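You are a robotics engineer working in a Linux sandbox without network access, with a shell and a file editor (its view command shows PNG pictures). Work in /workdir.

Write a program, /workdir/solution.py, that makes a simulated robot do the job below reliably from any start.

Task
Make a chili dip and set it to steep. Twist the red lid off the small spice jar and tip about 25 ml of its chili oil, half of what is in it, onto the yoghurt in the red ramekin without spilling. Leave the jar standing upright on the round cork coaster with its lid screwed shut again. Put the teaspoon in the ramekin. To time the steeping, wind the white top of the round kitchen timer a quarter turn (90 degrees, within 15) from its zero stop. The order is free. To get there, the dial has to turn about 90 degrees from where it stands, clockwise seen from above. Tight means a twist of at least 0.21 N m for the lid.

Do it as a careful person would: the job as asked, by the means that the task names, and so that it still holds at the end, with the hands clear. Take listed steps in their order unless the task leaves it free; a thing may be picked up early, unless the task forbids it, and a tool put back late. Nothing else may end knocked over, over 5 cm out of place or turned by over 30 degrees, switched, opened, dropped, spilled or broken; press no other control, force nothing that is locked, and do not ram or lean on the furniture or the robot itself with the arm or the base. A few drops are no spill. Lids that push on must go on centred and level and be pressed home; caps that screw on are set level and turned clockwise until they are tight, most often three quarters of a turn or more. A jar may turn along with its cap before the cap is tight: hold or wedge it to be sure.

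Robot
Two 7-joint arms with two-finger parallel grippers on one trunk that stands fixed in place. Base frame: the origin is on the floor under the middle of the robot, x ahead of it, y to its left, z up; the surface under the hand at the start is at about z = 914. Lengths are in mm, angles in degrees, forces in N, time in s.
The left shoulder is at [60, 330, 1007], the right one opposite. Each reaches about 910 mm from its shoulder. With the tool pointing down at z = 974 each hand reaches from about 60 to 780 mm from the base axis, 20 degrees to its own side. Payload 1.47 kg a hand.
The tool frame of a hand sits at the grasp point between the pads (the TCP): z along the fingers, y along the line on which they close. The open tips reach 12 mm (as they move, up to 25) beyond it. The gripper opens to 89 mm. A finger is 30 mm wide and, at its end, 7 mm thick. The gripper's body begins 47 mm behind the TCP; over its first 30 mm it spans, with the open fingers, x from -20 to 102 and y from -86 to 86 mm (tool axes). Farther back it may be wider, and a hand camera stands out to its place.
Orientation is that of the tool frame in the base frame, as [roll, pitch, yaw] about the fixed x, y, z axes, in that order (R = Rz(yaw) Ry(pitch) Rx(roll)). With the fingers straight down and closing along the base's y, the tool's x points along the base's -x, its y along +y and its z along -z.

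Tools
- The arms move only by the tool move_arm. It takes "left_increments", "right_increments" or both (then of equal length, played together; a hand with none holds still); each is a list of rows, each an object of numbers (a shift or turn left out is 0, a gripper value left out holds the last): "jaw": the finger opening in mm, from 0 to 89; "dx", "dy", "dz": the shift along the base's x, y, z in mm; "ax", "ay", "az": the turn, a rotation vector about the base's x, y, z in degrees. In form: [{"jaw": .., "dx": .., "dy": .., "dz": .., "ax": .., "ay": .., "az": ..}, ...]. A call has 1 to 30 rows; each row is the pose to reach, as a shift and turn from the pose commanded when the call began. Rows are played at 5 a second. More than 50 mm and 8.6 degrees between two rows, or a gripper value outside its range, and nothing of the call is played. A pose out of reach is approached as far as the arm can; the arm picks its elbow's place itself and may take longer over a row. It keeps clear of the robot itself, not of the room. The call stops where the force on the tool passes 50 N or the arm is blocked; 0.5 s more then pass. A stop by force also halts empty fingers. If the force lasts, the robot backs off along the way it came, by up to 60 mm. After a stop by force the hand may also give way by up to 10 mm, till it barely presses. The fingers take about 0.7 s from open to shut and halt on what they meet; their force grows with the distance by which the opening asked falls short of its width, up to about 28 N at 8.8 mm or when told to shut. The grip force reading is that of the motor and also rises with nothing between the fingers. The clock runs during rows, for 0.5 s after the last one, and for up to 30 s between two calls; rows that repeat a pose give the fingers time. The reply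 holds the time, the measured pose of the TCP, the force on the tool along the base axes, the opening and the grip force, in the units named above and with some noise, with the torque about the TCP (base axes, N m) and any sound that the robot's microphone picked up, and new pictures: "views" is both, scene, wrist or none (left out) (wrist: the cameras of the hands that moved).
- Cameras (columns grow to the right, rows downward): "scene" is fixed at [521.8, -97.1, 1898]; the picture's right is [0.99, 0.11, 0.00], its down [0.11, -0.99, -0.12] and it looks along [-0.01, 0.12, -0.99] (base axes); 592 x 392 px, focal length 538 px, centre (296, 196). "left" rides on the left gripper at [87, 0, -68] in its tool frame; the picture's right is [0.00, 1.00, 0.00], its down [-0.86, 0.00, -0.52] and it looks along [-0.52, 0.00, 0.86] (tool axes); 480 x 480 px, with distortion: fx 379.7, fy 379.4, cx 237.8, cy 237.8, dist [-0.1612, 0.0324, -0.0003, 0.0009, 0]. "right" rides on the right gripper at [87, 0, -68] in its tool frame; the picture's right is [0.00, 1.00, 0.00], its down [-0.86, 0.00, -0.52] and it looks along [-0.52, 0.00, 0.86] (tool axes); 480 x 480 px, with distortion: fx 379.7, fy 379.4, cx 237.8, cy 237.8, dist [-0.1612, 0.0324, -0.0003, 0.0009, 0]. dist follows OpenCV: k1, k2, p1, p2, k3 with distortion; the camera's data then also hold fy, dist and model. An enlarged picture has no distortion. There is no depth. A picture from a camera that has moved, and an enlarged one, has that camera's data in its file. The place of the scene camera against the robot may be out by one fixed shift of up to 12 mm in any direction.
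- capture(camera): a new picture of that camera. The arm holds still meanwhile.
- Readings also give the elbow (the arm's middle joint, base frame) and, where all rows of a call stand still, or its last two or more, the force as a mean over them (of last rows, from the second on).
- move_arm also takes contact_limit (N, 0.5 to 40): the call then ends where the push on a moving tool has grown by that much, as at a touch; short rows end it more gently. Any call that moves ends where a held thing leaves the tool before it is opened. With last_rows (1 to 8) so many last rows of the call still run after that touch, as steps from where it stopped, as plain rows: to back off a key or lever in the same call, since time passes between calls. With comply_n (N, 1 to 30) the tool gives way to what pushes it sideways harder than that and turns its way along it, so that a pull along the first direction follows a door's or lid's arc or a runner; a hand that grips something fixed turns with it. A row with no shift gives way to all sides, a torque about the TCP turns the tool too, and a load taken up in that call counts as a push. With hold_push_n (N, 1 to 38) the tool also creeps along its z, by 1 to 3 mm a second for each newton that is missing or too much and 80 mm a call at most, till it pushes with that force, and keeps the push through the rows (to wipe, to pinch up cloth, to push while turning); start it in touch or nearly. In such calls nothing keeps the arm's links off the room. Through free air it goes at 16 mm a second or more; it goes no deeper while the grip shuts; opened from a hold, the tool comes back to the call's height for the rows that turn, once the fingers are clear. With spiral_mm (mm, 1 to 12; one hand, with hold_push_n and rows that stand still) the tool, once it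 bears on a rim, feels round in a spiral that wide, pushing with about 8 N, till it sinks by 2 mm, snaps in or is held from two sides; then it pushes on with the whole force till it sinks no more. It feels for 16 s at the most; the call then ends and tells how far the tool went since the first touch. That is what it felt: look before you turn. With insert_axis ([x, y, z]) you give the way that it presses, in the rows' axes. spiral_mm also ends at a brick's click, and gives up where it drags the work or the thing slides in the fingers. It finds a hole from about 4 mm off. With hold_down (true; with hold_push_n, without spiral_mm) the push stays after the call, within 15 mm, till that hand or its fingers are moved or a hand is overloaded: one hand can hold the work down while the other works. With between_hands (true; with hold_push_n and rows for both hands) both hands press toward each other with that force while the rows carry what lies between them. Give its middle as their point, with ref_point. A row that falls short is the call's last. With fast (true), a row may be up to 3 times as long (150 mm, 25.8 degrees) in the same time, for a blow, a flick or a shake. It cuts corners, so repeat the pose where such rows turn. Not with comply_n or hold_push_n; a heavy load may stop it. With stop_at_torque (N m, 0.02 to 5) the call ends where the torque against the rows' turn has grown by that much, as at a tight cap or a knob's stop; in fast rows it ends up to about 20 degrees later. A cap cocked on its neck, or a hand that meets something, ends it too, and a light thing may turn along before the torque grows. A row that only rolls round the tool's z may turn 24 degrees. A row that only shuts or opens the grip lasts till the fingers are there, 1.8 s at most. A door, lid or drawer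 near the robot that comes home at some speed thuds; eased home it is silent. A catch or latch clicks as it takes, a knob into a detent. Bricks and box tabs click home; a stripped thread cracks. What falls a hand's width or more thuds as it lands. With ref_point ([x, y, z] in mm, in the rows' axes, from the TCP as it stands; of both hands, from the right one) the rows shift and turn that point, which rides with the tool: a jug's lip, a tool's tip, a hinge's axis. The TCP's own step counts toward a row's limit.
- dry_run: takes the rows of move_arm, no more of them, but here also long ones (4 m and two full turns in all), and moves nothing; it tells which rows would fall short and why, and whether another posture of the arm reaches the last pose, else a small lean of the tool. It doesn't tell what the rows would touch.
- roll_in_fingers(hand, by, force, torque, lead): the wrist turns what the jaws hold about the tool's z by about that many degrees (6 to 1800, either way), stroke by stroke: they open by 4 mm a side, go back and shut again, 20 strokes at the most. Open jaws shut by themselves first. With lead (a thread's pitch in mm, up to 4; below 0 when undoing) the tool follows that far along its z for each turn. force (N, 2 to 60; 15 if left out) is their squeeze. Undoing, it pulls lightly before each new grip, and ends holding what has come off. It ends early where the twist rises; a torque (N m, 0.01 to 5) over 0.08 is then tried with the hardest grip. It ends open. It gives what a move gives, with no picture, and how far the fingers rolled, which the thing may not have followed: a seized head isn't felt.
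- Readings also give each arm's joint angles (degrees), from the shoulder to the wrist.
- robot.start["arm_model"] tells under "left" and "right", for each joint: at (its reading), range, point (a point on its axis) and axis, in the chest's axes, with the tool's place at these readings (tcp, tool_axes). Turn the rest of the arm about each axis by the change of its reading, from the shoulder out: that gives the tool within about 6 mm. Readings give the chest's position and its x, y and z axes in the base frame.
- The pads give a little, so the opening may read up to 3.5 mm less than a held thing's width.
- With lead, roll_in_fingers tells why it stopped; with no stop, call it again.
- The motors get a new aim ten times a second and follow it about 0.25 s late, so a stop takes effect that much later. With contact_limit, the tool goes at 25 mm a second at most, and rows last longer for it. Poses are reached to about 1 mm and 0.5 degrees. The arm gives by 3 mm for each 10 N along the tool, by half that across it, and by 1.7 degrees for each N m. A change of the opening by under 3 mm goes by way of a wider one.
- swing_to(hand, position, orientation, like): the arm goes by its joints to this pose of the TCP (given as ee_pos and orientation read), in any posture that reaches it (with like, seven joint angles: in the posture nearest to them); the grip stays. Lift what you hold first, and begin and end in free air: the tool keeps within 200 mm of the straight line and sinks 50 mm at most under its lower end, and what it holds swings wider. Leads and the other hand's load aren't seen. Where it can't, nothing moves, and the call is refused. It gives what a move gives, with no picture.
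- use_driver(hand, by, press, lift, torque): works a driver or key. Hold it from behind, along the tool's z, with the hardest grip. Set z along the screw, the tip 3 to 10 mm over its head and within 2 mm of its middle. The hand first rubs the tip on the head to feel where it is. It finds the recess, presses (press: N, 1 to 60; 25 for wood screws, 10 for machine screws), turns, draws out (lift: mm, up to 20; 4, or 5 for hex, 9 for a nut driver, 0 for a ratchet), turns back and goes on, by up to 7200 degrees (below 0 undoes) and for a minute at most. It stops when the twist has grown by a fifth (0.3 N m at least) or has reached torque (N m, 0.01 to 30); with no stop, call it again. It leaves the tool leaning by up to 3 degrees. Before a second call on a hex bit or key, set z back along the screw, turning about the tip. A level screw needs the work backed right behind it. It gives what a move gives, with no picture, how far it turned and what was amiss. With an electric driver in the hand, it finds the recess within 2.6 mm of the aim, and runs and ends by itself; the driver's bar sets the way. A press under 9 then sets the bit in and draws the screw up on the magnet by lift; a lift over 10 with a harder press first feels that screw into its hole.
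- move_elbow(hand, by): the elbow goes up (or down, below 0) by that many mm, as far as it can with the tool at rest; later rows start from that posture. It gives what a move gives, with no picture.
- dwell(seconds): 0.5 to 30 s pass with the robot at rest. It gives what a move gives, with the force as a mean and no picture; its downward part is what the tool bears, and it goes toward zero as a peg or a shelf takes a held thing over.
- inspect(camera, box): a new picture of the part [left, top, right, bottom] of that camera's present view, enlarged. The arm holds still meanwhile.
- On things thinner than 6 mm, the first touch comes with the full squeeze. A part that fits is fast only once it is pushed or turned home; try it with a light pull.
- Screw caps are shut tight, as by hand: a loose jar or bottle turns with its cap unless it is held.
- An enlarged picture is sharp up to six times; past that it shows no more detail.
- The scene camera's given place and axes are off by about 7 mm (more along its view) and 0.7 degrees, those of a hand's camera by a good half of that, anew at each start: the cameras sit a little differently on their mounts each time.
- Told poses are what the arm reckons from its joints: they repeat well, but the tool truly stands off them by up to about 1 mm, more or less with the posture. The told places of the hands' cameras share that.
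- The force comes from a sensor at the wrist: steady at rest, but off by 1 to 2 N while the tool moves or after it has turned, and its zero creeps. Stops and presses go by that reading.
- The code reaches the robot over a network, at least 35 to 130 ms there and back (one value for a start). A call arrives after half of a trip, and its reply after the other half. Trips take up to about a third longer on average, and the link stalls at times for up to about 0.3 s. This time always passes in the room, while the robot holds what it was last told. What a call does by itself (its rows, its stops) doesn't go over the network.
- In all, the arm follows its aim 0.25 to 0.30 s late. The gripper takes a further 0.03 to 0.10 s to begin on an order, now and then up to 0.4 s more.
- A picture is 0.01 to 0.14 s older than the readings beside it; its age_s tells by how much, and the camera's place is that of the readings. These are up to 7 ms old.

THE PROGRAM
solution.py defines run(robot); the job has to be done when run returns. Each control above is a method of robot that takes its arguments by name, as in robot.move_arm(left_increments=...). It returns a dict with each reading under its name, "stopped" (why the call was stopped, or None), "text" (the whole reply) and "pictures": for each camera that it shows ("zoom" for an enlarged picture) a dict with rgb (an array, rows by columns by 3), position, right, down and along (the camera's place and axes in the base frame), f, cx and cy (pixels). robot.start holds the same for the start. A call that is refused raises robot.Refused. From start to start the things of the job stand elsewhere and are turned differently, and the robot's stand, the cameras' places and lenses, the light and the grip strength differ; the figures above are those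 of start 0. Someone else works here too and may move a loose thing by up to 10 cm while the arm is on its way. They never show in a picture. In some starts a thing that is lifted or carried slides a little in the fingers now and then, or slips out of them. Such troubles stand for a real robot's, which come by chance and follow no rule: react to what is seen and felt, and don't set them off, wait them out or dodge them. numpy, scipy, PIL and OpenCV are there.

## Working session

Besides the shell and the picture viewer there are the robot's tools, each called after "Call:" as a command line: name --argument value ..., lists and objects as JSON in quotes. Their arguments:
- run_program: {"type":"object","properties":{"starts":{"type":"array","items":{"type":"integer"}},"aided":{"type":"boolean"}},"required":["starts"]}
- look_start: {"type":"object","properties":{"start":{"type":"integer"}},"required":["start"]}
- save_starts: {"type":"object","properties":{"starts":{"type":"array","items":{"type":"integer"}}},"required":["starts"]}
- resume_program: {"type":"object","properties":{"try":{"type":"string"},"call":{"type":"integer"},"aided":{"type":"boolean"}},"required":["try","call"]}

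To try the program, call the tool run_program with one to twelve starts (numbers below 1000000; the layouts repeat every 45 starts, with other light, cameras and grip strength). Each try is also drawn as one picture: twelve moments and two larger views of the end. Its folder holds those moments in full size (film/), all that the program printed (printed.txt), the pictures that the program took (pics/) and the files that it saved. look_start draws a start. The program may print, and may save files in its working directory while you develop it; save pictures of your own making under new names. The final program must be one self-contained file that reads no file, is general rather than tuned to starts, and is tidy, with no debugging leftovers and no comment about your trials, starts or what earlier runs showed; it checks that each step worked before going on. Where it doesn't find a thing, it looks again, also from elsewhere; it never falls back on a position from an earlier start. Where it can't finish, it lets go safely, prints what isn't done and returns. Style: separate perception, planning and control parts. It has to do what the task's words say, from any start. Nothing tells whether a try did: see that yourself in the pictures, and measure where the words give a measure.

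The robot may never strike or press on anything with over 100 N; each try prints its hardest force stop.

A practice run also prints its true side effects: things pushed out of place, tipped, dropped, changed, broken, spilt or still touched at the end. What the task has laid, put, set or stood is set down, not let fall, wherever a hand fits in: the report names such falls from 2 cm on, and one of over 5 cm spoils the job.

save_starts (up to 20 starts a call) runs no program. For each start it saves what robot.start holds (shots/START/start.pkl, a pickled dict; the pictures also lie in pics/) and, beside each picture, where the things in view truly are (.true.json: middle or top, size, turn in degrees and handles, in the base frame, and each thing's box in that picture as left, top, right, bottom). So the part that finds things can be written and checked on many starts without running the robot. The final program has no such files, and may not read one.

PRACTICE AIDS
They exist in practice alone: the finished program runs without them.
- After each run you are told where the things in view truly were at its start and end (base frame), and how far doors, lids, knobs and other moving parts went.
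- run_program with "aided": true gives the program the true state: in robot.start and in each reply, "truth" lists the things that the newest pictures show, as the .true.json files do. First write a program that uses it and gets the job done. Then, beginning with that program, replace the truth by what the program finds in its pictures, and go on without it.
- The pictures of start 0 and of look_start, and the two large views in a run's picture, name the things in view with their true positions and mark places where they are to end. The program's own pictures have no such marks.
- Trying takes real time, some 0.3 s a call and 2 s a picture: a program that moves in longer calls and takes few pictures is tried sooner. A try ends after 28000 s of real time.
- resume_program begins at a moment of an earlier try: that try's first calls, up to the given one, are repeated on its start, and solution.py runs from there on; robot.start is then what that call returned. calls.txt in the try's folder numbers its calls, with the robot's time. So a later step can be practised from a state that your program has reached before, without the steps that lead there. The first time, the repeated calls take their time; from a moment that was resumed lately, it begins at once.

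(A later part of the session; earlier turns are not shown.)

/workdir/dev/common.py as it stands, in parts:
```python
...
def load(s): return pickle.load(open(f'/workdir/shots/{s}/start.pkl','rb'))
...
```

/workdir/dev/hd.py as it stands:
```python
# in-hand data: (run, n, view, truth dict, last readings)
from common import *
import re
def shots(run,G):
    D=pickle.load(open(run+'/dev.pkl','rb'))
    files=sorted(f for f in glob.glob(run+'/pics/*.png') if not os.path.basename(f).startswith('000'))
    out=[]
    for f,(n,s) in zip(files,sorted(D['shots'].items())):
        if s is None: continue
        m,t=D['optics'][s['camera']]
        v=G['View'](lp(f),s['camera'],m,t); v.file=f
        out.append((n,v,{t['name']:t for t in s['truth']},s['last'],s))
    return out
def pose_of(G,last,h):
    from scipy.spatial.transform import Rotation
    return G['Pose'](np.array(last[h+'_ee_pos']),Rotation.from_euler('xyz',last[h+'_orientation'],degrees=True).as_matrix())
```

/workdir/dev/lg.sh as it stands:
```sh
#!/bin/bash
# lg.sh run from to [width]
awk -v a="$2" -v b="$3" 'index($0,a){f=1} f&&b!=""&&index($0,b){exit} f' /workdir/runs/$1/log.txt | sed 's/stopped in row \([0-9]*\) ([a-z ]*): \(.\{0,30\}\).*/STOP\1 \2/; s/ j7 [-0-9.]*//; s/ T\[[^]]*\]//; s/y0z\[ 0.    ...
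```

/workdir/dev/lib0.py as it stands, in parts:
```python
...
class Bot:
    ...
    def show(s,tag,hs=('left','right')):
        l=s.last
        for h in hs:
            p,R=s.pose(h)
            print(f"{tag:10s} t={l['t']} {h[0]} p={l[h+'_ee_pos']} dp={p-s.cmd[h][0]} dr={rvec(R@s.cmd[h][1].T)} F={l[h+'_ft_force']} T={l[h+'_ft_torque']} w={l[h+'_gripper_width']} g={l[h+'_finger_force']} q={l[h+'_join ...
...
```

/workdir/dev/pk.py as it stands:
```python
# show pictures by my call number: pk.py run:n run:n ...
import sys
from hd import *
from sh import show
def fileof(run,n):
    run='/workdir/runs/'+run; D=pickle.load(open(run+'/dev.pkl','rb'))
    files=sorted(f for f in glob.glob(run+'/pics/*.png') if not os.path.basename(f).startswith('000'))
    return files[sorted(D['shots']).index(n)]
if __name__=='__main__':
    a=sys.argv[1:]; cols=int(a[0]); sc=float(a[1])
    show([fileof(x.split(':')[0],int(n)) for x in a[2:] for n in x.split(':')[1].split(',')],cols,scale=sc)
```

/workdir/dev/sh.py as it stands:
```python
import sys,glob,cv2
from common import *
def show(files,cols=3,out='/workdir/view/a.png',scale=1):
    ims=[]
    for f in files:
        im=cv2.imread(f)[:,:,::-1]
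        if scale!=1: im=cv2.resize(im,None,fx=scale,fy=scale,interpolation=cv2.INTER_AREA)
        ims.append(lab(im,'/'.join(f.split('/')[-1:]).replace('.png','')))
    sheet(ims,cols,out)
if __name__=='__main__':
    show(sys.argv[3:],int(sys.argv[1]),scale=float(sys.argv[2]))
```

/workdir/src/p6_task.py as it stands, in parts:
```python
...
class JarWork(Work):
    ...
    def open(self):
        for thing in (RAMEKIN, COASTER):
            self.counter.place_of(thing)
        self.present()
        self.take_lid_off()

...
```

```bash
cd /workdir && dev/lg.sh 029_start15 "> take_lid" "> stand_on" 330 | grep -v "dwell\|in leaves\|held spice\|^< note\|capture" | sed -n '14,42p'; grep -n "out of reach" runs/029_start15/log.txt | head -3 | cut -c1-600
```

```text
 77 t149 l n10 {'contact_limit': 7.0} p[503.0, 38.9, 1196.6] o[179.8, 0.2, 96.9] F[-0.2, 0.4, 0.2] w38.9
 78 t153 l n16 p[340.0, 330.4, 1099.4] o[-179.9, -0.1, 70.0] F[0.1, -0.1, 0.0] w38.9
 79 t160 r n30 p[369.5, -318.9, 1176.5] o[-88.0, 89.8, -140.2] F[0.4, 0.2, -2.1] w41.1
 80 t162 r n7 p[339.6, -399.9, 1179.5] o[-133.1, 90.0, 164.7] F[0.2, 0.0, -2.0] w41.1
> put_aside(left)
< choose = (left,opt(0 P[ 380.4 -199.7 938. ]y37s[0. 0.] w96 m66))
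> set_down(left, P[ 380.4 -199.7 938. ]y37s[0. 0.])
 82 t169 l n30 p[376.7, -148.6, 1070.7] o[180.0, 0.0, -122.3] F[0.1, 0.2, 0.0] w38.5
 83 t172 l n12 p[380.3, -200.2, 963.3] o[179.8, 0.0, -142.8] F[0.3, 0.3, 0.5] w38.5
 84 t176 l n25 {'contact_limit': 3.0} p[381.0, -200.0, 938.7] o[179.8, 0.0, -142.7] F[0.1, -0.3, 0.6] w38.5 STOP19 the force on the tool changed 
 85 t177 l n2 p[381.0, -200.0, 938.7] o[179.8, 0.0, -143.2] F[0.0, -0.1, -0.2] w46.2
 86 t179 l n4 p[381.0, -200.2, 963.4] o[179.8, 0.0, -143.2] F[-0.1, -0.3, -0.2] w46.2
 87 t180 l n4 p[380.6, -199.9, 1013.0] o[-180.0, 0.0, -143.2] F[-0.2, -0.1, -0.1] w46.2
 88 t182 l n21 p[376.9, -176.2, 1073.1] o[179.9, 0.6, -141.4] F[2.1, 0.4, -3.5] w46.2 left hand out of reach, approached as far as the arm can: row 5 (row 5: the arm would meet the other arm; short by 18.0 mm and 1.0 degrees)
! put_aside Trouble('the left hand could not reach its pose')
> withdraw()
 89 t183 l n2 p[376.6, -176.6, 1072.7] o[179.9, 0.2, -141.6] F[1.7, 0.8, -3.6] w61.4
 90 t184 l n11 p[376.3, -176.2, 1073.4] o[180.0, 0.3, -141.5] F[1.9, 1.1, -4.1] w61.4 left hand out of reach, approached as far as the arm can: row 1 (row 1: the arm would meet the other arm; short by 8.0 mm and 1.0 degrees)
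! withdraw Trouble('the left hand could not reach its pose')
> fetch_lid()
 91 t185 r n1 p[339.7, -399.4, 1180.2] o[164.3, 89.1, 102.8] F[-2.2, -1.3, 1.8] w41.1
> pick_up_lid()
> approach(lid, (.,.))
> tour()
 92 t186 r n1 p[339.7, -399.4, 1180.2] o[164.2, 89.1, 102.8] F[-2.0, -1.4, 1.9] w41.1
 93 t187 l n18 p[376.3, -176.3, 1073.4] o[180.0, 0.3, -141.5] F[1.9, 1.3, -4.2] w61.4 left hand out of reach, approached as far as the arm can: row 2 (row 2: the arm would meet the other arm; short by 15.0 mm and 1.0 degrees)
! tour Trouble('the left hand could not reach its pose')
> withdraw()
 94 t188 l n2 p[376.9, -175.9, 1073.1] o[179.9, 0.7, -141.4] F[1.5, 1.4, -3.0] w76.2
110:   88 t182 l n21  p[376.9, -176.2, 1073.1] o[179.9, 0.6, -141.4] F[2.1, 0.4, -3.5] T[0.23, -0.07, 0.11] w46.2 j7 -87.7 left hand out of reach, approached as far as the arm can: row 5 (row 5: the arm would meet the other arm; short by 18.0 mm and 1.0 degrees)
114:   90 t184 l n11  p[376.3, -176.2, 1073.4] o[180.0, 0.3, -141.5] F[1.9, 1.1, -4.1] T[0.2, -0.16, 0.09] w61.4 j7 -87.8 left hand out of reach, approached as far as the arm can: row 1 (row 1: the arm would meet the other arm; short by 8.0 mm and 1.0 degrees)
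122:   93 t187 l n18  p[376.3, -176.3, 1073.4] o[180.0, 0.3, -141.5] F[1.9, 1.3, -4.2] T[0.18, -0.14, 0.06] w61.4 j7 -87.8 left hand out of reach, approached as far as the arm can: row 2 (row 2: the arm would meet the other arm; short by 15.0 mm and 1.0 degrees)
```

```bash
cd /workdir && dev/lg.sh 029_start17 "> open(" "" 150 | grep  "^>\|^!\|MOVED\|SLID\|is_hollow\|STOP\|choose" | grep -v "approach\|reach_for\|grasp\|grip_lid" | cut -c1-130 | awk 'NR<=90'; cd dev; python3 -c "
from sh import show
import glob
f=sorted(glob.glob('/workdir/runs/029_start14/film/*')); print(f)
"
```

```text
> open()
> present()
> fetch_standing()
< choose = (left,opt(0 P[ 547.9 -52.5 1023. ]y57s[0. 0.] w95 m33))
 53 t105 l n16 p[543.6, -41.5, 1154.3] o[-171.8, -0.8, -120.7] F[0.2, 0.6, 0.7] w0.0 STOP12 the held thing left the tool; 
! fetch_standing Trouble('the jar slipped out of the left hand')
> withdraw()
> open()
> present()
> tour()
 MOVED spice jar [548. -52. 964.] -> [493. 10. 936.] tilt 90
 MOVED lid [ 548. -52. 1008.] -> [463. 42. 936.] tilt 90
> fetch_lying()
> lift_lying(jar)
< choose = (right,opt(0 P[494.2 8.2 940.6]y133s[0. 0.] w265 m129))
 SLID spice jar in right off [ 5.7 -0. 0.4] tilt 0 expected 0
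> take_lid_off()
> put_aside(left)
< choose = (left,opt(0 P[400. 179.9 938. ]y82s[0. 0.] w106 m292))
> set_down(left, P[400. 179.9 938. ]y82s[0. 0.])
 142 t290 l n25 {'contact_limit': 3.0} p[400.5, 179.4, 948.2] o[-180.0, -0.1, -98.0] F[-0.2, -0.2, 0.2] w38.8 STOP13 the force on 
 SLID spice jar in right off [ 4.2 -0.4 -2.2] tilt 0 expected 0
 MOVED lid [ 506. 39. 1145.] -> [400. 177. 923.] tilt 0
> turn_lid_over()
> pick_up_lid()
< choose = (left,opt(3 P[391.4 189.8 940.5]y131s[-0. 60.] w154 m506))
 SLID spice jar in right off [ 4.2 -0.4 -2.2] tilt 0 expected 0
 SLID spice jar in right off [ 4.2 -0.4 -2.2] tilt 0 expected 0
 SLID spice jar in right off [ 4.2 -0.4 -2.2] tilt 0 expected 0
< is_hollow(P[400.3 176.9 914. ]) = False
> swing_lid(131.19)
 SLID spice jar in right off [ 3.4 -0.4 -2.2] tilt 0 expected 0
 163 t324 l n20 {'contact_limit': 2.5} p[412.1, 163.7, 946.7] o[-179.7, 30.0, -48.8] F[-0.1, 0.2, 0.6] w38.8 STOP12 the force on t
 SLID spice jar in right off [ 4.2 -0.4 -2.2] tilt 0 expected 0
 SLID spice jar in right off [ 4.2 -0.4 -2.2] tilt 0 expected 0
> swing_lid(131.19)
 SLID spice jar in right off [ 3.4 -0.3 -2.3] tilt 0 expected 0
 SLID lid in left off [0.9 1. 0.5] tilt 180 expected 90
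 172 t339 l n20 {'contact_limit': 2.5} p[404.7, 171.7, 942.6] o[179.7, 29.8, -48.9] F[0.1, 0.0, 0.4] w38.8 STOP15 the force on the
 SLID spice jar in right off [ 4.2 -0.4 -2.2] tilt 0 expected 0
 MOVED lid [400. 176. 948.] -> [400. 177. 923.] tilt 180
 SLID spice jar in right off [ 4.2 -0.4 -2.2] tilt 0 expected 0
> fetch_lid()
> pick_up_lid()
> tour()
 SLID spice jar in right off [ 4.2 -0.3 -2.3] tilt 0 expected 0
 SLID spice jar in right off [ 4.2 -0.4 -2.2] tilt 0 expected 0
 SLID spice jar in right off [ 4.2 -0.4 -2.2] tilt 0 expected 0
 SLID spice jar in right off [ 4.2 0.1 -3.1] tilt 0 expected 0
 SLID spice jar in right off [ 4.2 -0.4 -2.2] tilt 0 expected 0
 SLID spice jar in right off [ 4.2 -0.4 -2.2] tilt 0 expected 0
< choose = (left,opt(0 P[399.9 177.1 939.5]y71s[0. 0.] w95 m290))
 SLID spice jar in right off [ 4.2 0.1 -3. ] tilt 0 expected 0
 SLID spice jar in right off [ 4.2 -0.4 -2.2] tilt 0 expected 0
 SLID spice jar in right off [ 4.2 -0.4 -2.2] tilt 0 expected 0
 SLID spice jar in right off [ 4.2 -0.4 -2.2] tilt 0 expected 0
< is_hollow(P[400. 177.9 914. ]) = True
> put_aside(left)
< choose = (left,opt(0 P[400. 180. 939.5]y71s[0. 0.] w95 m291))
> set_down(left, P[400. 180. 939.5]y71s[0. 0.])
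 216 t412 l n25 {'contact_limit': 3.0} p[400.7, 179.7, 939.5] o[-179.9, 0.2, -109.5] F[-0.1, 0.0, 0.3] w38.8 STOP19 the force on t
> turn_lid_over()
> pick_up_lid()
< choose = (left,opt(3 P[391.4 189.8 940.5]y131s[-0. 60.] w154 m506))
 SLID spice jar in right off [ 4.2 -0.4 -2.2] tilt 0 expected 0
 SLID spice jar in right off [ 4.2 -0.4 -2.2] tilt 0 expected 0
 SLID spice jar in right off [ 4.2 -0.4 -2.2] tilt 0 expected 0
< is_hollow(P[400.8 179.3 914. ]) = True
> swing_lid(131.19)
 SLID spice jar in right off [ 3.1 -0.5 -2.4] tilt 0 expected 0
 236 t446 l n20 {'contact_limit': 2.5} p[412.5, 166.2, 947.2] o[-179.8, 29.9, -48.4] F[0.2, -0.1, 0.7] w38.8 STOP12 the force on t
 SLID spice jar in right off [ 4.2 -0.4 -2.2] tilt 0 expected 0
 SLID spice jar in right off [ 4.2 -0.4 -2.2] tilt 0 expected 0
> swing_lid(131.19)
 SLID spice jar in right off [ 3.2 -0.3 -2.4] tilt 0 expected 0
 SLID lid in left off [ 1.4 -0.4 -0.3] tilt 1 expected 90
 245 t461 l n20 {'contact_limit': 2.5} p[405.3, 173.9, 942.5] o[179.9, 30.0, -48.9] F[0.1, 0.2, 0.0] w39.1 STOP15 the force on the
 SLID spice jar in right off [ 4.2 -0.4 -2.2] tilt 0 expected 0
 MOVED lid [401. 179. 949.] -> [397. 183. 923.] tilt 0
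 SLID spice jar in right off [ 4.2 -0.4 -2.2] tilt 0 expected 0
> pick_up_lid()
< choose = (left,opt(0 P[400.8 179.3 939.5]y71s[0. 0.] w95 m290))
 SLID spice jar in right off [ 4.2 -0.4 -2.2] tilt 0 expected 0
 SLID spice jar in right off [ 4.2 -0.4 -2.2] tilt 0 expected 0
 SLID spice jar in right off [ 4.2 -0.4 -2.2] tilt 0 expected 0
< is_hollow(P[395.9 181.7 914. ]) = False
> withdraw()
> shut()
> fetch_lid()
> pick_up_lid()
['/workdir/runs/029_start14/film/00_0s.png', '/workdir/runs/029_start14/film/01_26s.png', '/workdir/runs/029_start14/film/02_54s.png', '/workdir/runs/029_start14/film/03_89s.png', '/workdir/runs/029_start14/film/04_114s.png', '/workdir/runs/029_start14/film/05_142s.png', '/workdir/runs/029_start14/film/06_180s.png', '/workdir/runs/029_start14/film/07_229s.png', '/workdir/runs/029_start14/film/08_289s.png', '/workdir/runs/029_start14/film/09_359s.png', '/workdir/runs/029_start14/film/10_454s.png', '/workdir/runs/029_start14/film/11_532s.png']
```

View /workdir/runs/029_start14/film.png

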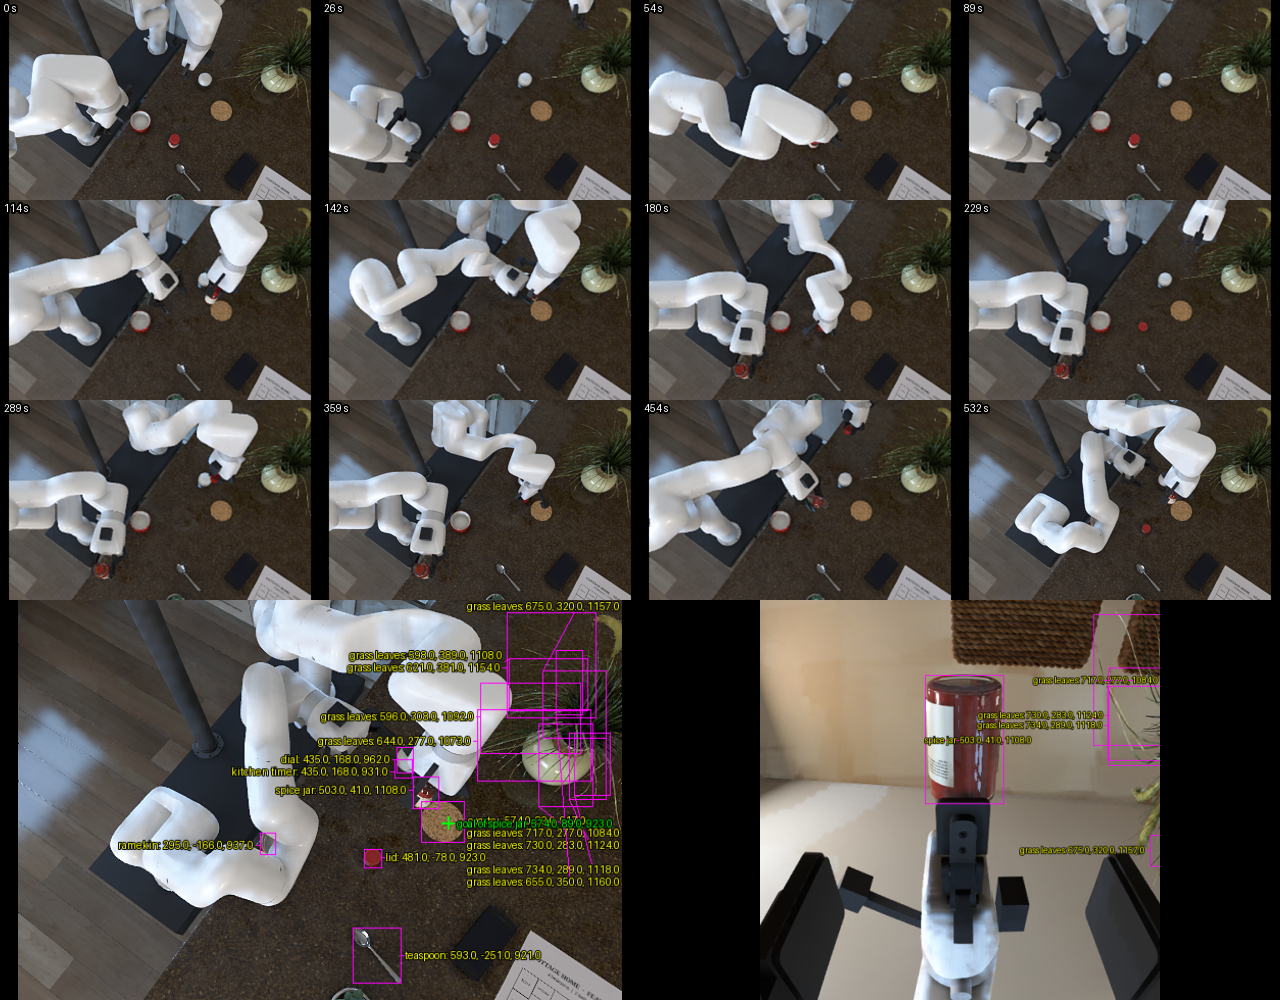

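```bash
cd /workdir/dev && cat > t29.py <<'EOF'
from common import *
np.set_printoptions(precision=0,suppress=True,linewidth=200)
for run in ('024_start9','029_start14','029_start17'):
    D=pickle.load(open(f'/workdir/runs/{run}/dev.pkl','rb')); last=None; print(run)
    for n,s in sorted(D['shots'].items()):
        if s is None: continue
        L=s['last']; k=np.array(L['right_joint angles'])
        if last is None or np.abs(k-last).max()>12: print(n,np.array(L['right_ee_pos']),k,np.array(L['right_elbow']))
        last=k
print([ (j['range']) for j in load(0)['arm_model']['right']['joints']] if 'joints' in load(0)['arm_model']['right'] else load(0)['arm_model']['right'])
EOF
python3 t29.py; python3 - <<'EOF'
from pk import *
fs=[]
for run in ('024_start9','029_start14','029_start15','029_start17','024_start41','024_start35','024_start30','024_start4'):
    D=pickle.load(open(f'/workdir/runs/{run}/dev.pkl','rb')); ns=[n for n,s in sorted(D['shots'].items()) if s and s['camera']=='right']
    fs.append(fileof(run,ns[1]))
show(fs,4,scale=0.7)
EOF
```

```text
024_start9
5 [ 270. -400. 1250.] [  17.  -38.  -15.   99.  -11.  118. -110.] [ -72. -384. 1269.]
25 [ 420.  -60. 1230.] [  35.    8.   -0.   63.    4.  113. -124.] [ 135. -278. 1290.]
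28 [ 470. -170. 1250.] [ 22.  -7. -10.  81.  18.  97. -64.] [  79. -332. 1304.]
31 [ 500. -120. 1260.] [ 14. -19.  12. 102.  -3.  63.  11.] [  11. -331. 1301.]
37 [ 440. -250. 1240.] [ -3. -10.  18.  82.  -8. 107.  83.] [  62. -314. 1304.]
41 [ 350. -330. 1230.] [  38.  -30.  -22.   97.  -11.  111. -145.] [ -11. -409. 1285.]
46 [ 270. -400. 1250.] [  19.  -39.  -16.   99.  -12.  118. -109.] [ -72. -392. 1266.]
61 [ 500.   40. 1105.] [  19.    5.   44.  123. -105.   77.  -52.] [ 109. -275. 1295.]
85 [ 635.  -55. 1060.] [  24.   14.   10.   95.  -36.   52. -114.] [ 165. -274. 1280.]
152 [ 500.   40. 1105.] [  16.    6.   47.  123. -105.   77.  -52.] [ 111. -276. 1295.]
202 [ 270. -400. 1250.] [  17.  -38.  -15.   99.  -11.  118. -110.] [ -72. -385. 1268.]
237 [ 500.   41. 1105.] [  16.    6.   47.  123. -105.   78.  -52.] [ 114. -274. 1294.]
249 [ 270. -399. 1250.] [  16.  -38.  -14.   99.  -11.  118. -111.] [ -73. -382. 1268.]
284 [ 500.   40. 1104.] [  11.    7.   53.  123. -106.   79.  -52.] [ 117. -276. 1294.]
296 [ 269. -399. 1250.] [  15.  -38.  -14.   99.  -10.  118. -112.] [ -74. -378. 1269.]
331 [ 500.   41. 1105.] [   7.    8.   58.  123. -107.   80.  -52.] [ 121. -278. 1294.]
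343 [ 269. -399. 1250.] [  12.  -38.  -13.   99.  -10.  118. -113.] [ -75. -372. 1269.]
361 [ 511. -243. 1069.] [  28.   -4.  -16.  105.   -1.   79. -144.] [  92. -330. 1303.]
365 [ 511. -242.  979.] [  27.   -3.  -16.  118.   -1.   64. -144.] [  99. -326. 1302.]
373 [ 589. -136. 1083.] [  28.   18.  -10.   75.    3.   87. -147.] [ 189. -272. 1269.]
376 [ 671.  -64. 1042.] [  44.   18.  -16.   96.  -38.   42. -112.] [ 168. -245. 1271.]
383 [ 524.  -45. 1167.] [ 39.  20. -11.  57.   4. 102. -96.] [ 184. -243. 1263.]
386 [ 597.   -2. 1124.] [ 40.  30. -15.  53.   8.  90. -57.] [ 216. -218. 1235.]
393 [ 270. -400. 1250.] [ 39. -43. -22.  98. -18. 121. -97.] [ -58. -449. 1253.]
029_start14
5 [ 270. -400. 1250.] [ 38. -43. -22.  98. -18. 122. -98.] [ -56. -447. 1254.]
25 [ 420.  -60. 1230.] [  53.    8.  -22.   63.    8.  113. -126.] [ 129. -271. 1291.]
28 [ 470. -170. 1250.] [ 43.  -8. -28.  81.  14.  97. -62.] [  82. -343. 1304.]
31 [ 500. -120. 1260.] [ 36. -19.  -5. 101. -11.  64.  17.] [  27. -360. 1301.]
37 [ 440. -250. 1240.] [ 20.  -9.  -1.  82. -10. 107.  86.] [  65. -329. 1305.]
41 [ 350. -330. 1230.] [  65.  -38.  -33.   96.  -22.  115. -131.] [  25. -475. 1264.]
46 [ 270. -400. 1250.] [ 43. -45. -23.  98. -19. 123. -94.] [ -50. -463. 1250.]
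61 [ 500.   40. 1104.] [  53.    4.    9.  123. -103.   74.  -51.] [  97. -268. 1296.]
90 [ 340. -400. 1180.] [ 44. -52.   3. 159. -83. 106. -72.] [ -85. -466. 1228.]
247 [ 500.   41. 1105.] [  65.    4.   -3.  123. -103.   73.  -51.] [  93. -267. 1296.]
029_start17
5 [ 270. -400. 1250.] [ 37. -43. -22.  98. -17. 121. -98.] [ -58. -444. 1255.]
25 [ 420.  -60. 1230.] [  52.    8.  -21.   63.    7.  113. -126.] [ 130. -271. 1290.]
28 [ 470. -170. 1250.] [ 42.  -7. -27.  81.  15.  97. -63.] [  82. -342. 1304.]
31 [ 500. -120. 1260.] [ 35. -19.  -4. 102. -11.  63.  17.] [  25. -359. 1301.]
37 [ 440. -250. 1240.] [ 19.  -9.  -0.  82. -10. 107.  86.] [  65. -328. 1305.]
41 [ 350. -330. 1230.] [  64.  -38.  -33.   96.  -21.  115. -132.] [  23. -472. 1266.]
46 [ 270. -400. 1250.] [ 42. -44. -23.  98. -19. 122. -95.] [ -51. -459. 1251.]
84 [ 421.  -60. 1230.] [  57.    8.  -27.   62.    8.  113. -127.] [ 129. -268. 1290.]
87 [ 470. -171. 1250.] [ 52.  -9. -36.  81.  13.  96. -62.] [  83. -350. 1303.]
90 [ 500. -120. 1260.] [ 39. -19.  -7. 102. -13.  64.  18.] [  29. -364. 1301.]
96 [ 441. -250. 1240.] [ 23.  -9.  -3.  81. -11. 107.  86.] [  67. -330. 1305.]
100 [ 350. -330. 1230.] [  70.  -40.  -34.   96.  -24.  117. -128.] [  36. -487. 1259.]
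105 [ 495.    8. 1071.] [32. 15.  8. 81. -2. 84. 86.] [ 163. -258. 1277.]
116 [ 501.   40. 1105.] [  21.    5.   42.  123. -104.   77.  -52.] [ 109. -273. 1295.]
151 [ 340. -400. 1180.] [ 19. -56.  18. 160. -76.  87. -76.] [-149. -385. 1212.]
311 [ 500.   40. 1104.] [  35.    4.   27.  123. -103.   75.  -52.] [ 102. -271. 1296.]
365 [ 270. -400. 1250.] [  27.  -40.  -19.   98.  -14.  120. -105.] [ -66. -412. 1264.]
{'at': [37.77, -15.88, 4.32, 85.29, 1.24, 110.58, -137.63], 'range': [[-175.0, 175.0], [-116.0, 118.0], [-175.0, 175.0], [-3.0, 181.0], [-175.0, 175.0], [-95.0, 178.0], [-175.0, 175.0]], 'point': [[60.0, -330.0, 0.0], [60.0, -330.0, 0.0], [-3.4, -379.1, 281.8], [34.0, -345.1, 296.1], [249.7, -146.0, 488.9], [249.7, -146.0, 488.9], [305.8, -94.9, 391.9]], 'axis': [[0.0, 0.0, 1.0], [-0.6126, 0.7904, 0.0], [-0.2163, -0.1677, 0.9618], [-0.6681, 0.7437, -0.0206], [0.6917, 0.6312, 0.351], [-0.6739, 0.7388, -0.0003], [-0.0002, -0.0006, -1.0]], 'slides': [False, False, False, False, False, False, False], 'tcp': [305.8, -95.0, 242.1], 'tool_axes': [[-1.0, 0.0, 0.0002], [0.0, 1.0, -0.0006], [-0.0002, -0.0006, -1.0]]}
```

View /workdir/view/a.png

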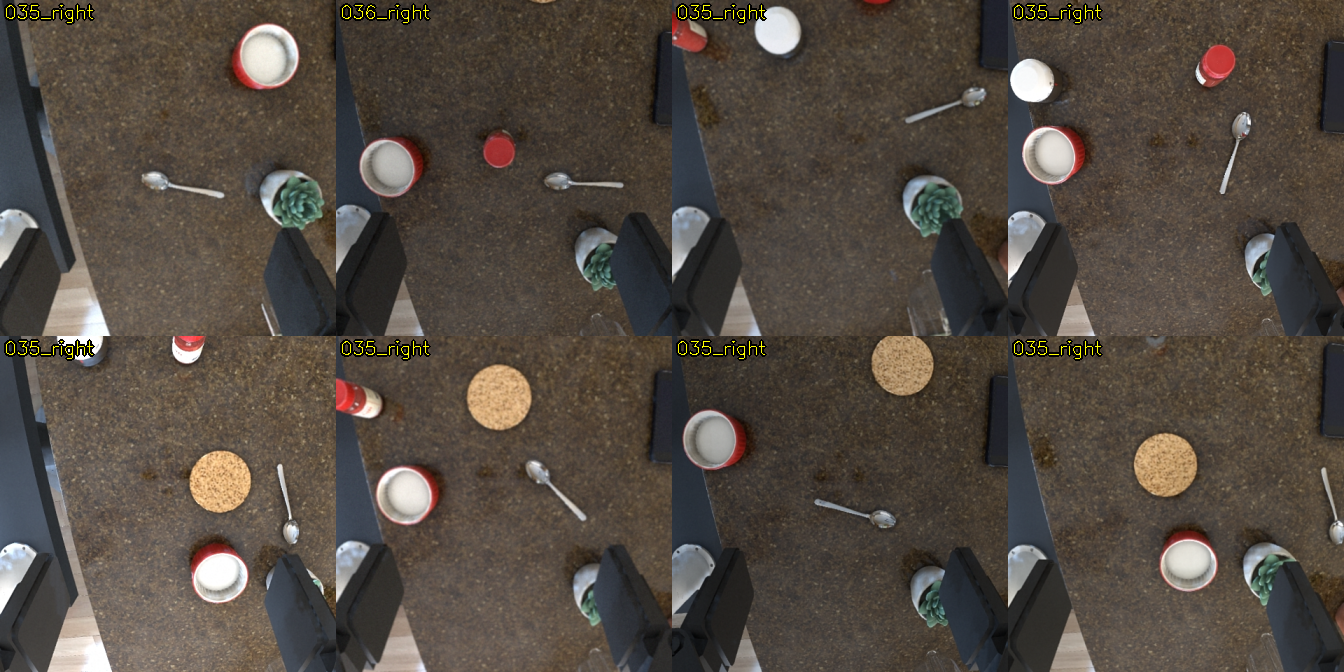

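```bash
cd /workdir/dev && cat > t29.py <<'EOF'
from common import *
np.set_printoptions(precision=0,suppress=True,linewidth=200)
for run in ('024_start9','029_start14','029_start17'):
    D=pickle.load(open(f'/workdir/runs/{run}/dev.pkl','rb')); last=None; print(run)
    for n,s in sorted(D['shots'].items()):
        if s is None or n<44 or run[1]=='2' and run[2]=='4' and n>160: continue
        L=s['last']; k=np.array(L['left_joint angles'])
        if last is None or np.abs(k-last).max()>25: print(n,np.array(L['left_ee_pos']),k,np.array(L['left_elbow']))
        last=k
EOF
python3 t29.py; python3 sh.py 2 1 ../runs/029_start14/film/10_454s.png ../runs/029_start14/film/11_532s.png; sed -n '/^> stand_on/,$p' ../runs/029_start14/log.txt | grep "out of reach" | cut -c1-330 | head -4
```

```text
024_start9
46 [ 379.  206. 1098.] [ 26. -26.  -3. 120.  -1.  86. -84.] [ -12.  368. 1293.]
61 [ 503.   39. 1169.] [ 30.  16.   4.  63.  -1. 101. -64.] [ 172.  261. 1274.]
85 [ 340.  330. 1100.] [ 39. -44. -24. 128. -16.  93.  90.] [ -56.  453. 1252.]
155 [ 503.   40. 1269.] [ 44.  14. -15.  51.   5. 102. 128.] [ 157.  256. 1278.]
029_start14
46 [ 466. -160. 1098.] [ 37.  34.  19.  52.  -3.  90. -68.] [ 213.  193. 1222.]
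90 [ 466.  -68. 1031.] [  74.   29.  -63.  100.   81.   97. -121.] [ 151.  188. 1253.]
111 [ 420.   60. 1230.] [ 160.  -18. -105.   62.  -14.  114. -111.] [ 175.  318. 1281.]
114 [ 470.  170. 1250.] [ 124.   12. -125.   79.   30.  103.  -74.] [  78.  280. 1300.]
117 [ 499.  120. 1260.] [ 119.   47. -132.   98.   50.   80.  -22.] [   4.  145. 1234.]
123 [ 440.  250. 1240.] [  88.   48. -129.   79.   37.  119.   43.] [ 109.  136. 1228.]
127 [ 350.  331. 1230.] [ 147.   29. -161.   98.   10.  110. -173.] [ -15.  261. 1287.]
132 [ 462.  -75. 1030.] [ 96.  45. -82.  79.  45.  92. -96.] [  89.  113. 1209.]
155 [ 420.   60. 1230.] [ 161.  -16. -108.   62.  -12.  114. -112.] [ 169.  315. 1284.]
158 [ 470.  170. 1250.] [ 129.   11. -129.   80.   29.  102.  -73.] [  76.  285. 1301.]
161 [ 500.  120. 1260.] [ 120.   45. -132.   98.   47.   79.  -21.] [   1.  153. 1239.]
167 [ 440.  250. 1240.] [  89.   46. -128.   79.   35.  118.   45.] [ 104.  141. 1233.]
171 [ 350.  330. 1230.] [ 147.   29. -161.   98.   10.  110. -173.] [ -15.  261. 1287.]
177 [ 479.   99. 1030.] [  99.   59. -109.  102.   55.  100.  -35.] [  70.   84. 1174.]
197 [ 420.   60. 1230.] [ 161.  -16. -108.   62.  -12.  114. -112.] [ 170.  315. 1283.]
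200 [ 470.  170. 1250.] [ 131.   11. -130.   80.   28.  102.  -72.] [  76.  287. 1301.]
203 [ 500.  120. 1260.] [ 122.   44. -132.   99.   45.   77.  -20.] [  -2.  160. 1243.]
209 [ 440.  250. 1240.] [  90.   45. -127.   79.   34.  117.   46.] [ 100.  145. 1236.]
213 [ 350.  330. 1230.] [ 148.   29. -162.   97.    9.  110. -172.] [ -15.  263. 1287.]
218 [ 331.  316. 1030.] [ 135.   52. -148.  140.   25.   87. -128.] [ -65.  167. 1223.]
247 [ 269.  400. 1250.] [ 120.   40. -163.   99.   13.  119. -151.] [   0.  193. 1264.]
029_start17
46 [ 548.  -52. 1097.] [ 35.  32.   6.  53.  -3.  93. -84.] [ 220.  213. 1229.]
64 [ 420.   60. 1230.] [  35.    8.   -1.   63.    4.  113. -124.] [ 134.  278. 1291.]
67 [ 470.  170. 1250.] [ 23.  -7. -11.  81.  18.  98. -65.] [  80.  332. 1304.]
70 [ 500.  120. 1261.] [ 17. -19.   9. 102.  -4.  63.  12.] [  13.  335. 1301.]
76 [ 441.  250. 1240.] [  0.  -9.  16.  81.  -8. 107.  83.] [  63.  316. 1304.]
80 [ 350.  330. 1230.] [  40.  -30.  -23.   97.  -12.  111. -144.] [  -8.  415. 1284.]
84 [ 270.  400. 1250.] [  22.  -39.  -17.   99.  -12.  119. -108.] [ -70.  399. 1266.]
151 [ 391.  190. 1030.] [ 54. -74. -58. 171. -50.  20.  -7.] [ -65.  579. 1112.]
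183 [ 420.   60. 1230.] [162. -41. -70.  60. -44. 125. -92.] [ 247.  338. 1238.]
186 [ 470.  170. 1250.] [120. -44. -57.  79. -32. 104. -28.] [ 191.  468. 1236.]
189 [ 500.  120. 1260.] [ 96. -31. -44.  99. -42.  75.  37.] [ 108.  445. 1277.]
195 [ 440.  250. 1240.] [ 76. -14. -45.  80. -21. 110.  95.] [  88.  372. 1300.]
199 [ 350.  330. 1230.] [125. -67. -27.  89. -48. 146. -89.] [ 223.  524. 1163.]
204 [ 400.  177. 1030.] [117. -65. -56. 122. -50. 102. -38.] [ 215.  536. 1156.]
224 [ 390.  190. 1030.] [ 66. -96. -67. 168. -77.  41.  10.] [-14. 618. 995.]
253 [ 400.  179. 1029.] [115. -63. -56. 123. -49. 100. -39.] [ 204.  537. 1166.]
276 [ 420.   59. 1230.] [ 158.  -31.  -84.   61.  -30.  119. -100.] [ 215.  336. 1261.]
279 [ 470.  170. 1250.] [103. -29. -62.  82. -13.  96. -42.] [ 132.  436. 1276.]
282 [ 500.  120. 1260.] [ 72. -23. -31. 100. -27.  68.  28.] [  63.  407. 1294.]
288 [ 440.  249. 1240.] [ 51. -10. -26.  81. -16. 108.  90.] [  74.  350. 1304.]
292 [ 350.  330. 1230.] [ 107.  -59.  -33.   92.  -41.  134. -103.] [ 154.  539. 1197.]
297 [ 479.  100. 1030.] [128. -30. -82. 105. -30.  81. -62.] [ 188.  409. 1264.]
311 [ 340.  330. 1100.] [ 43. -45. -26. 127. -18.  94.  92.] [ -51.  464. 1248.]
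314 [ 506.   39. 1260.] [ 46.  15. -19.  52.   6. 102. 127.] [ 158.  252. 1277.]
353 [ 506.   38. 1153.] [ 32.  15.   2.  67.  -1.  97. -47.] [ 166.  262. 1277.]
   254 t520 r n5  p[443.6, 48.4, 1105.2] o[43.1, 90.0, 35.7] F[0.2, 0.2, 0.4] T[0.0, 0.05, -0.02] w88.7 j7 -51.8 right hand out of reach, approached as far as the arm can: row 5 (row 5: the arm would meet the other arm; short by 14.0 mm and 0.0 degrees)
   256 t524 r n11  p[426.2, 50.2, 1105.5] o[-86.9, 90.0, -94.4] F[0.0, 0.0, 0.0] T[0.0, 0.0, 0.01] w88.7 j7 -62.2 right hand out of reach, approached as far as the arm can: row 3 (row 3: the arm would meet the other arm; short by 9.0 mm and 0.0 degrees)
   258 t527 r n10  p[384.0, 55.8, 1104.7] o[90.4, 90.0, 82.9] F[0.2, 0.0, 0.0] T[0.0, 0.0, 0.01] w88.7 j7 -73.6 right hand out of reach, approached as far as the arm can: row 5 (row 5: the arm would meet the other arm; short by 7.0 mm and 0.0 degrees)
   260 t530 r n10  p[384.2, 55.8, 1104.8] o[95.9, 90.0, 88.4] F[0.1, 0.2, -0.1] T[-0.01, -0.01, -0.02] w88.7 j7 -73.6 right hand out of reach, approached as far as the arm can: row 1 (row 1: the arm would meet the other arm; short by 10.0 mm and 0.0 degrees)
```

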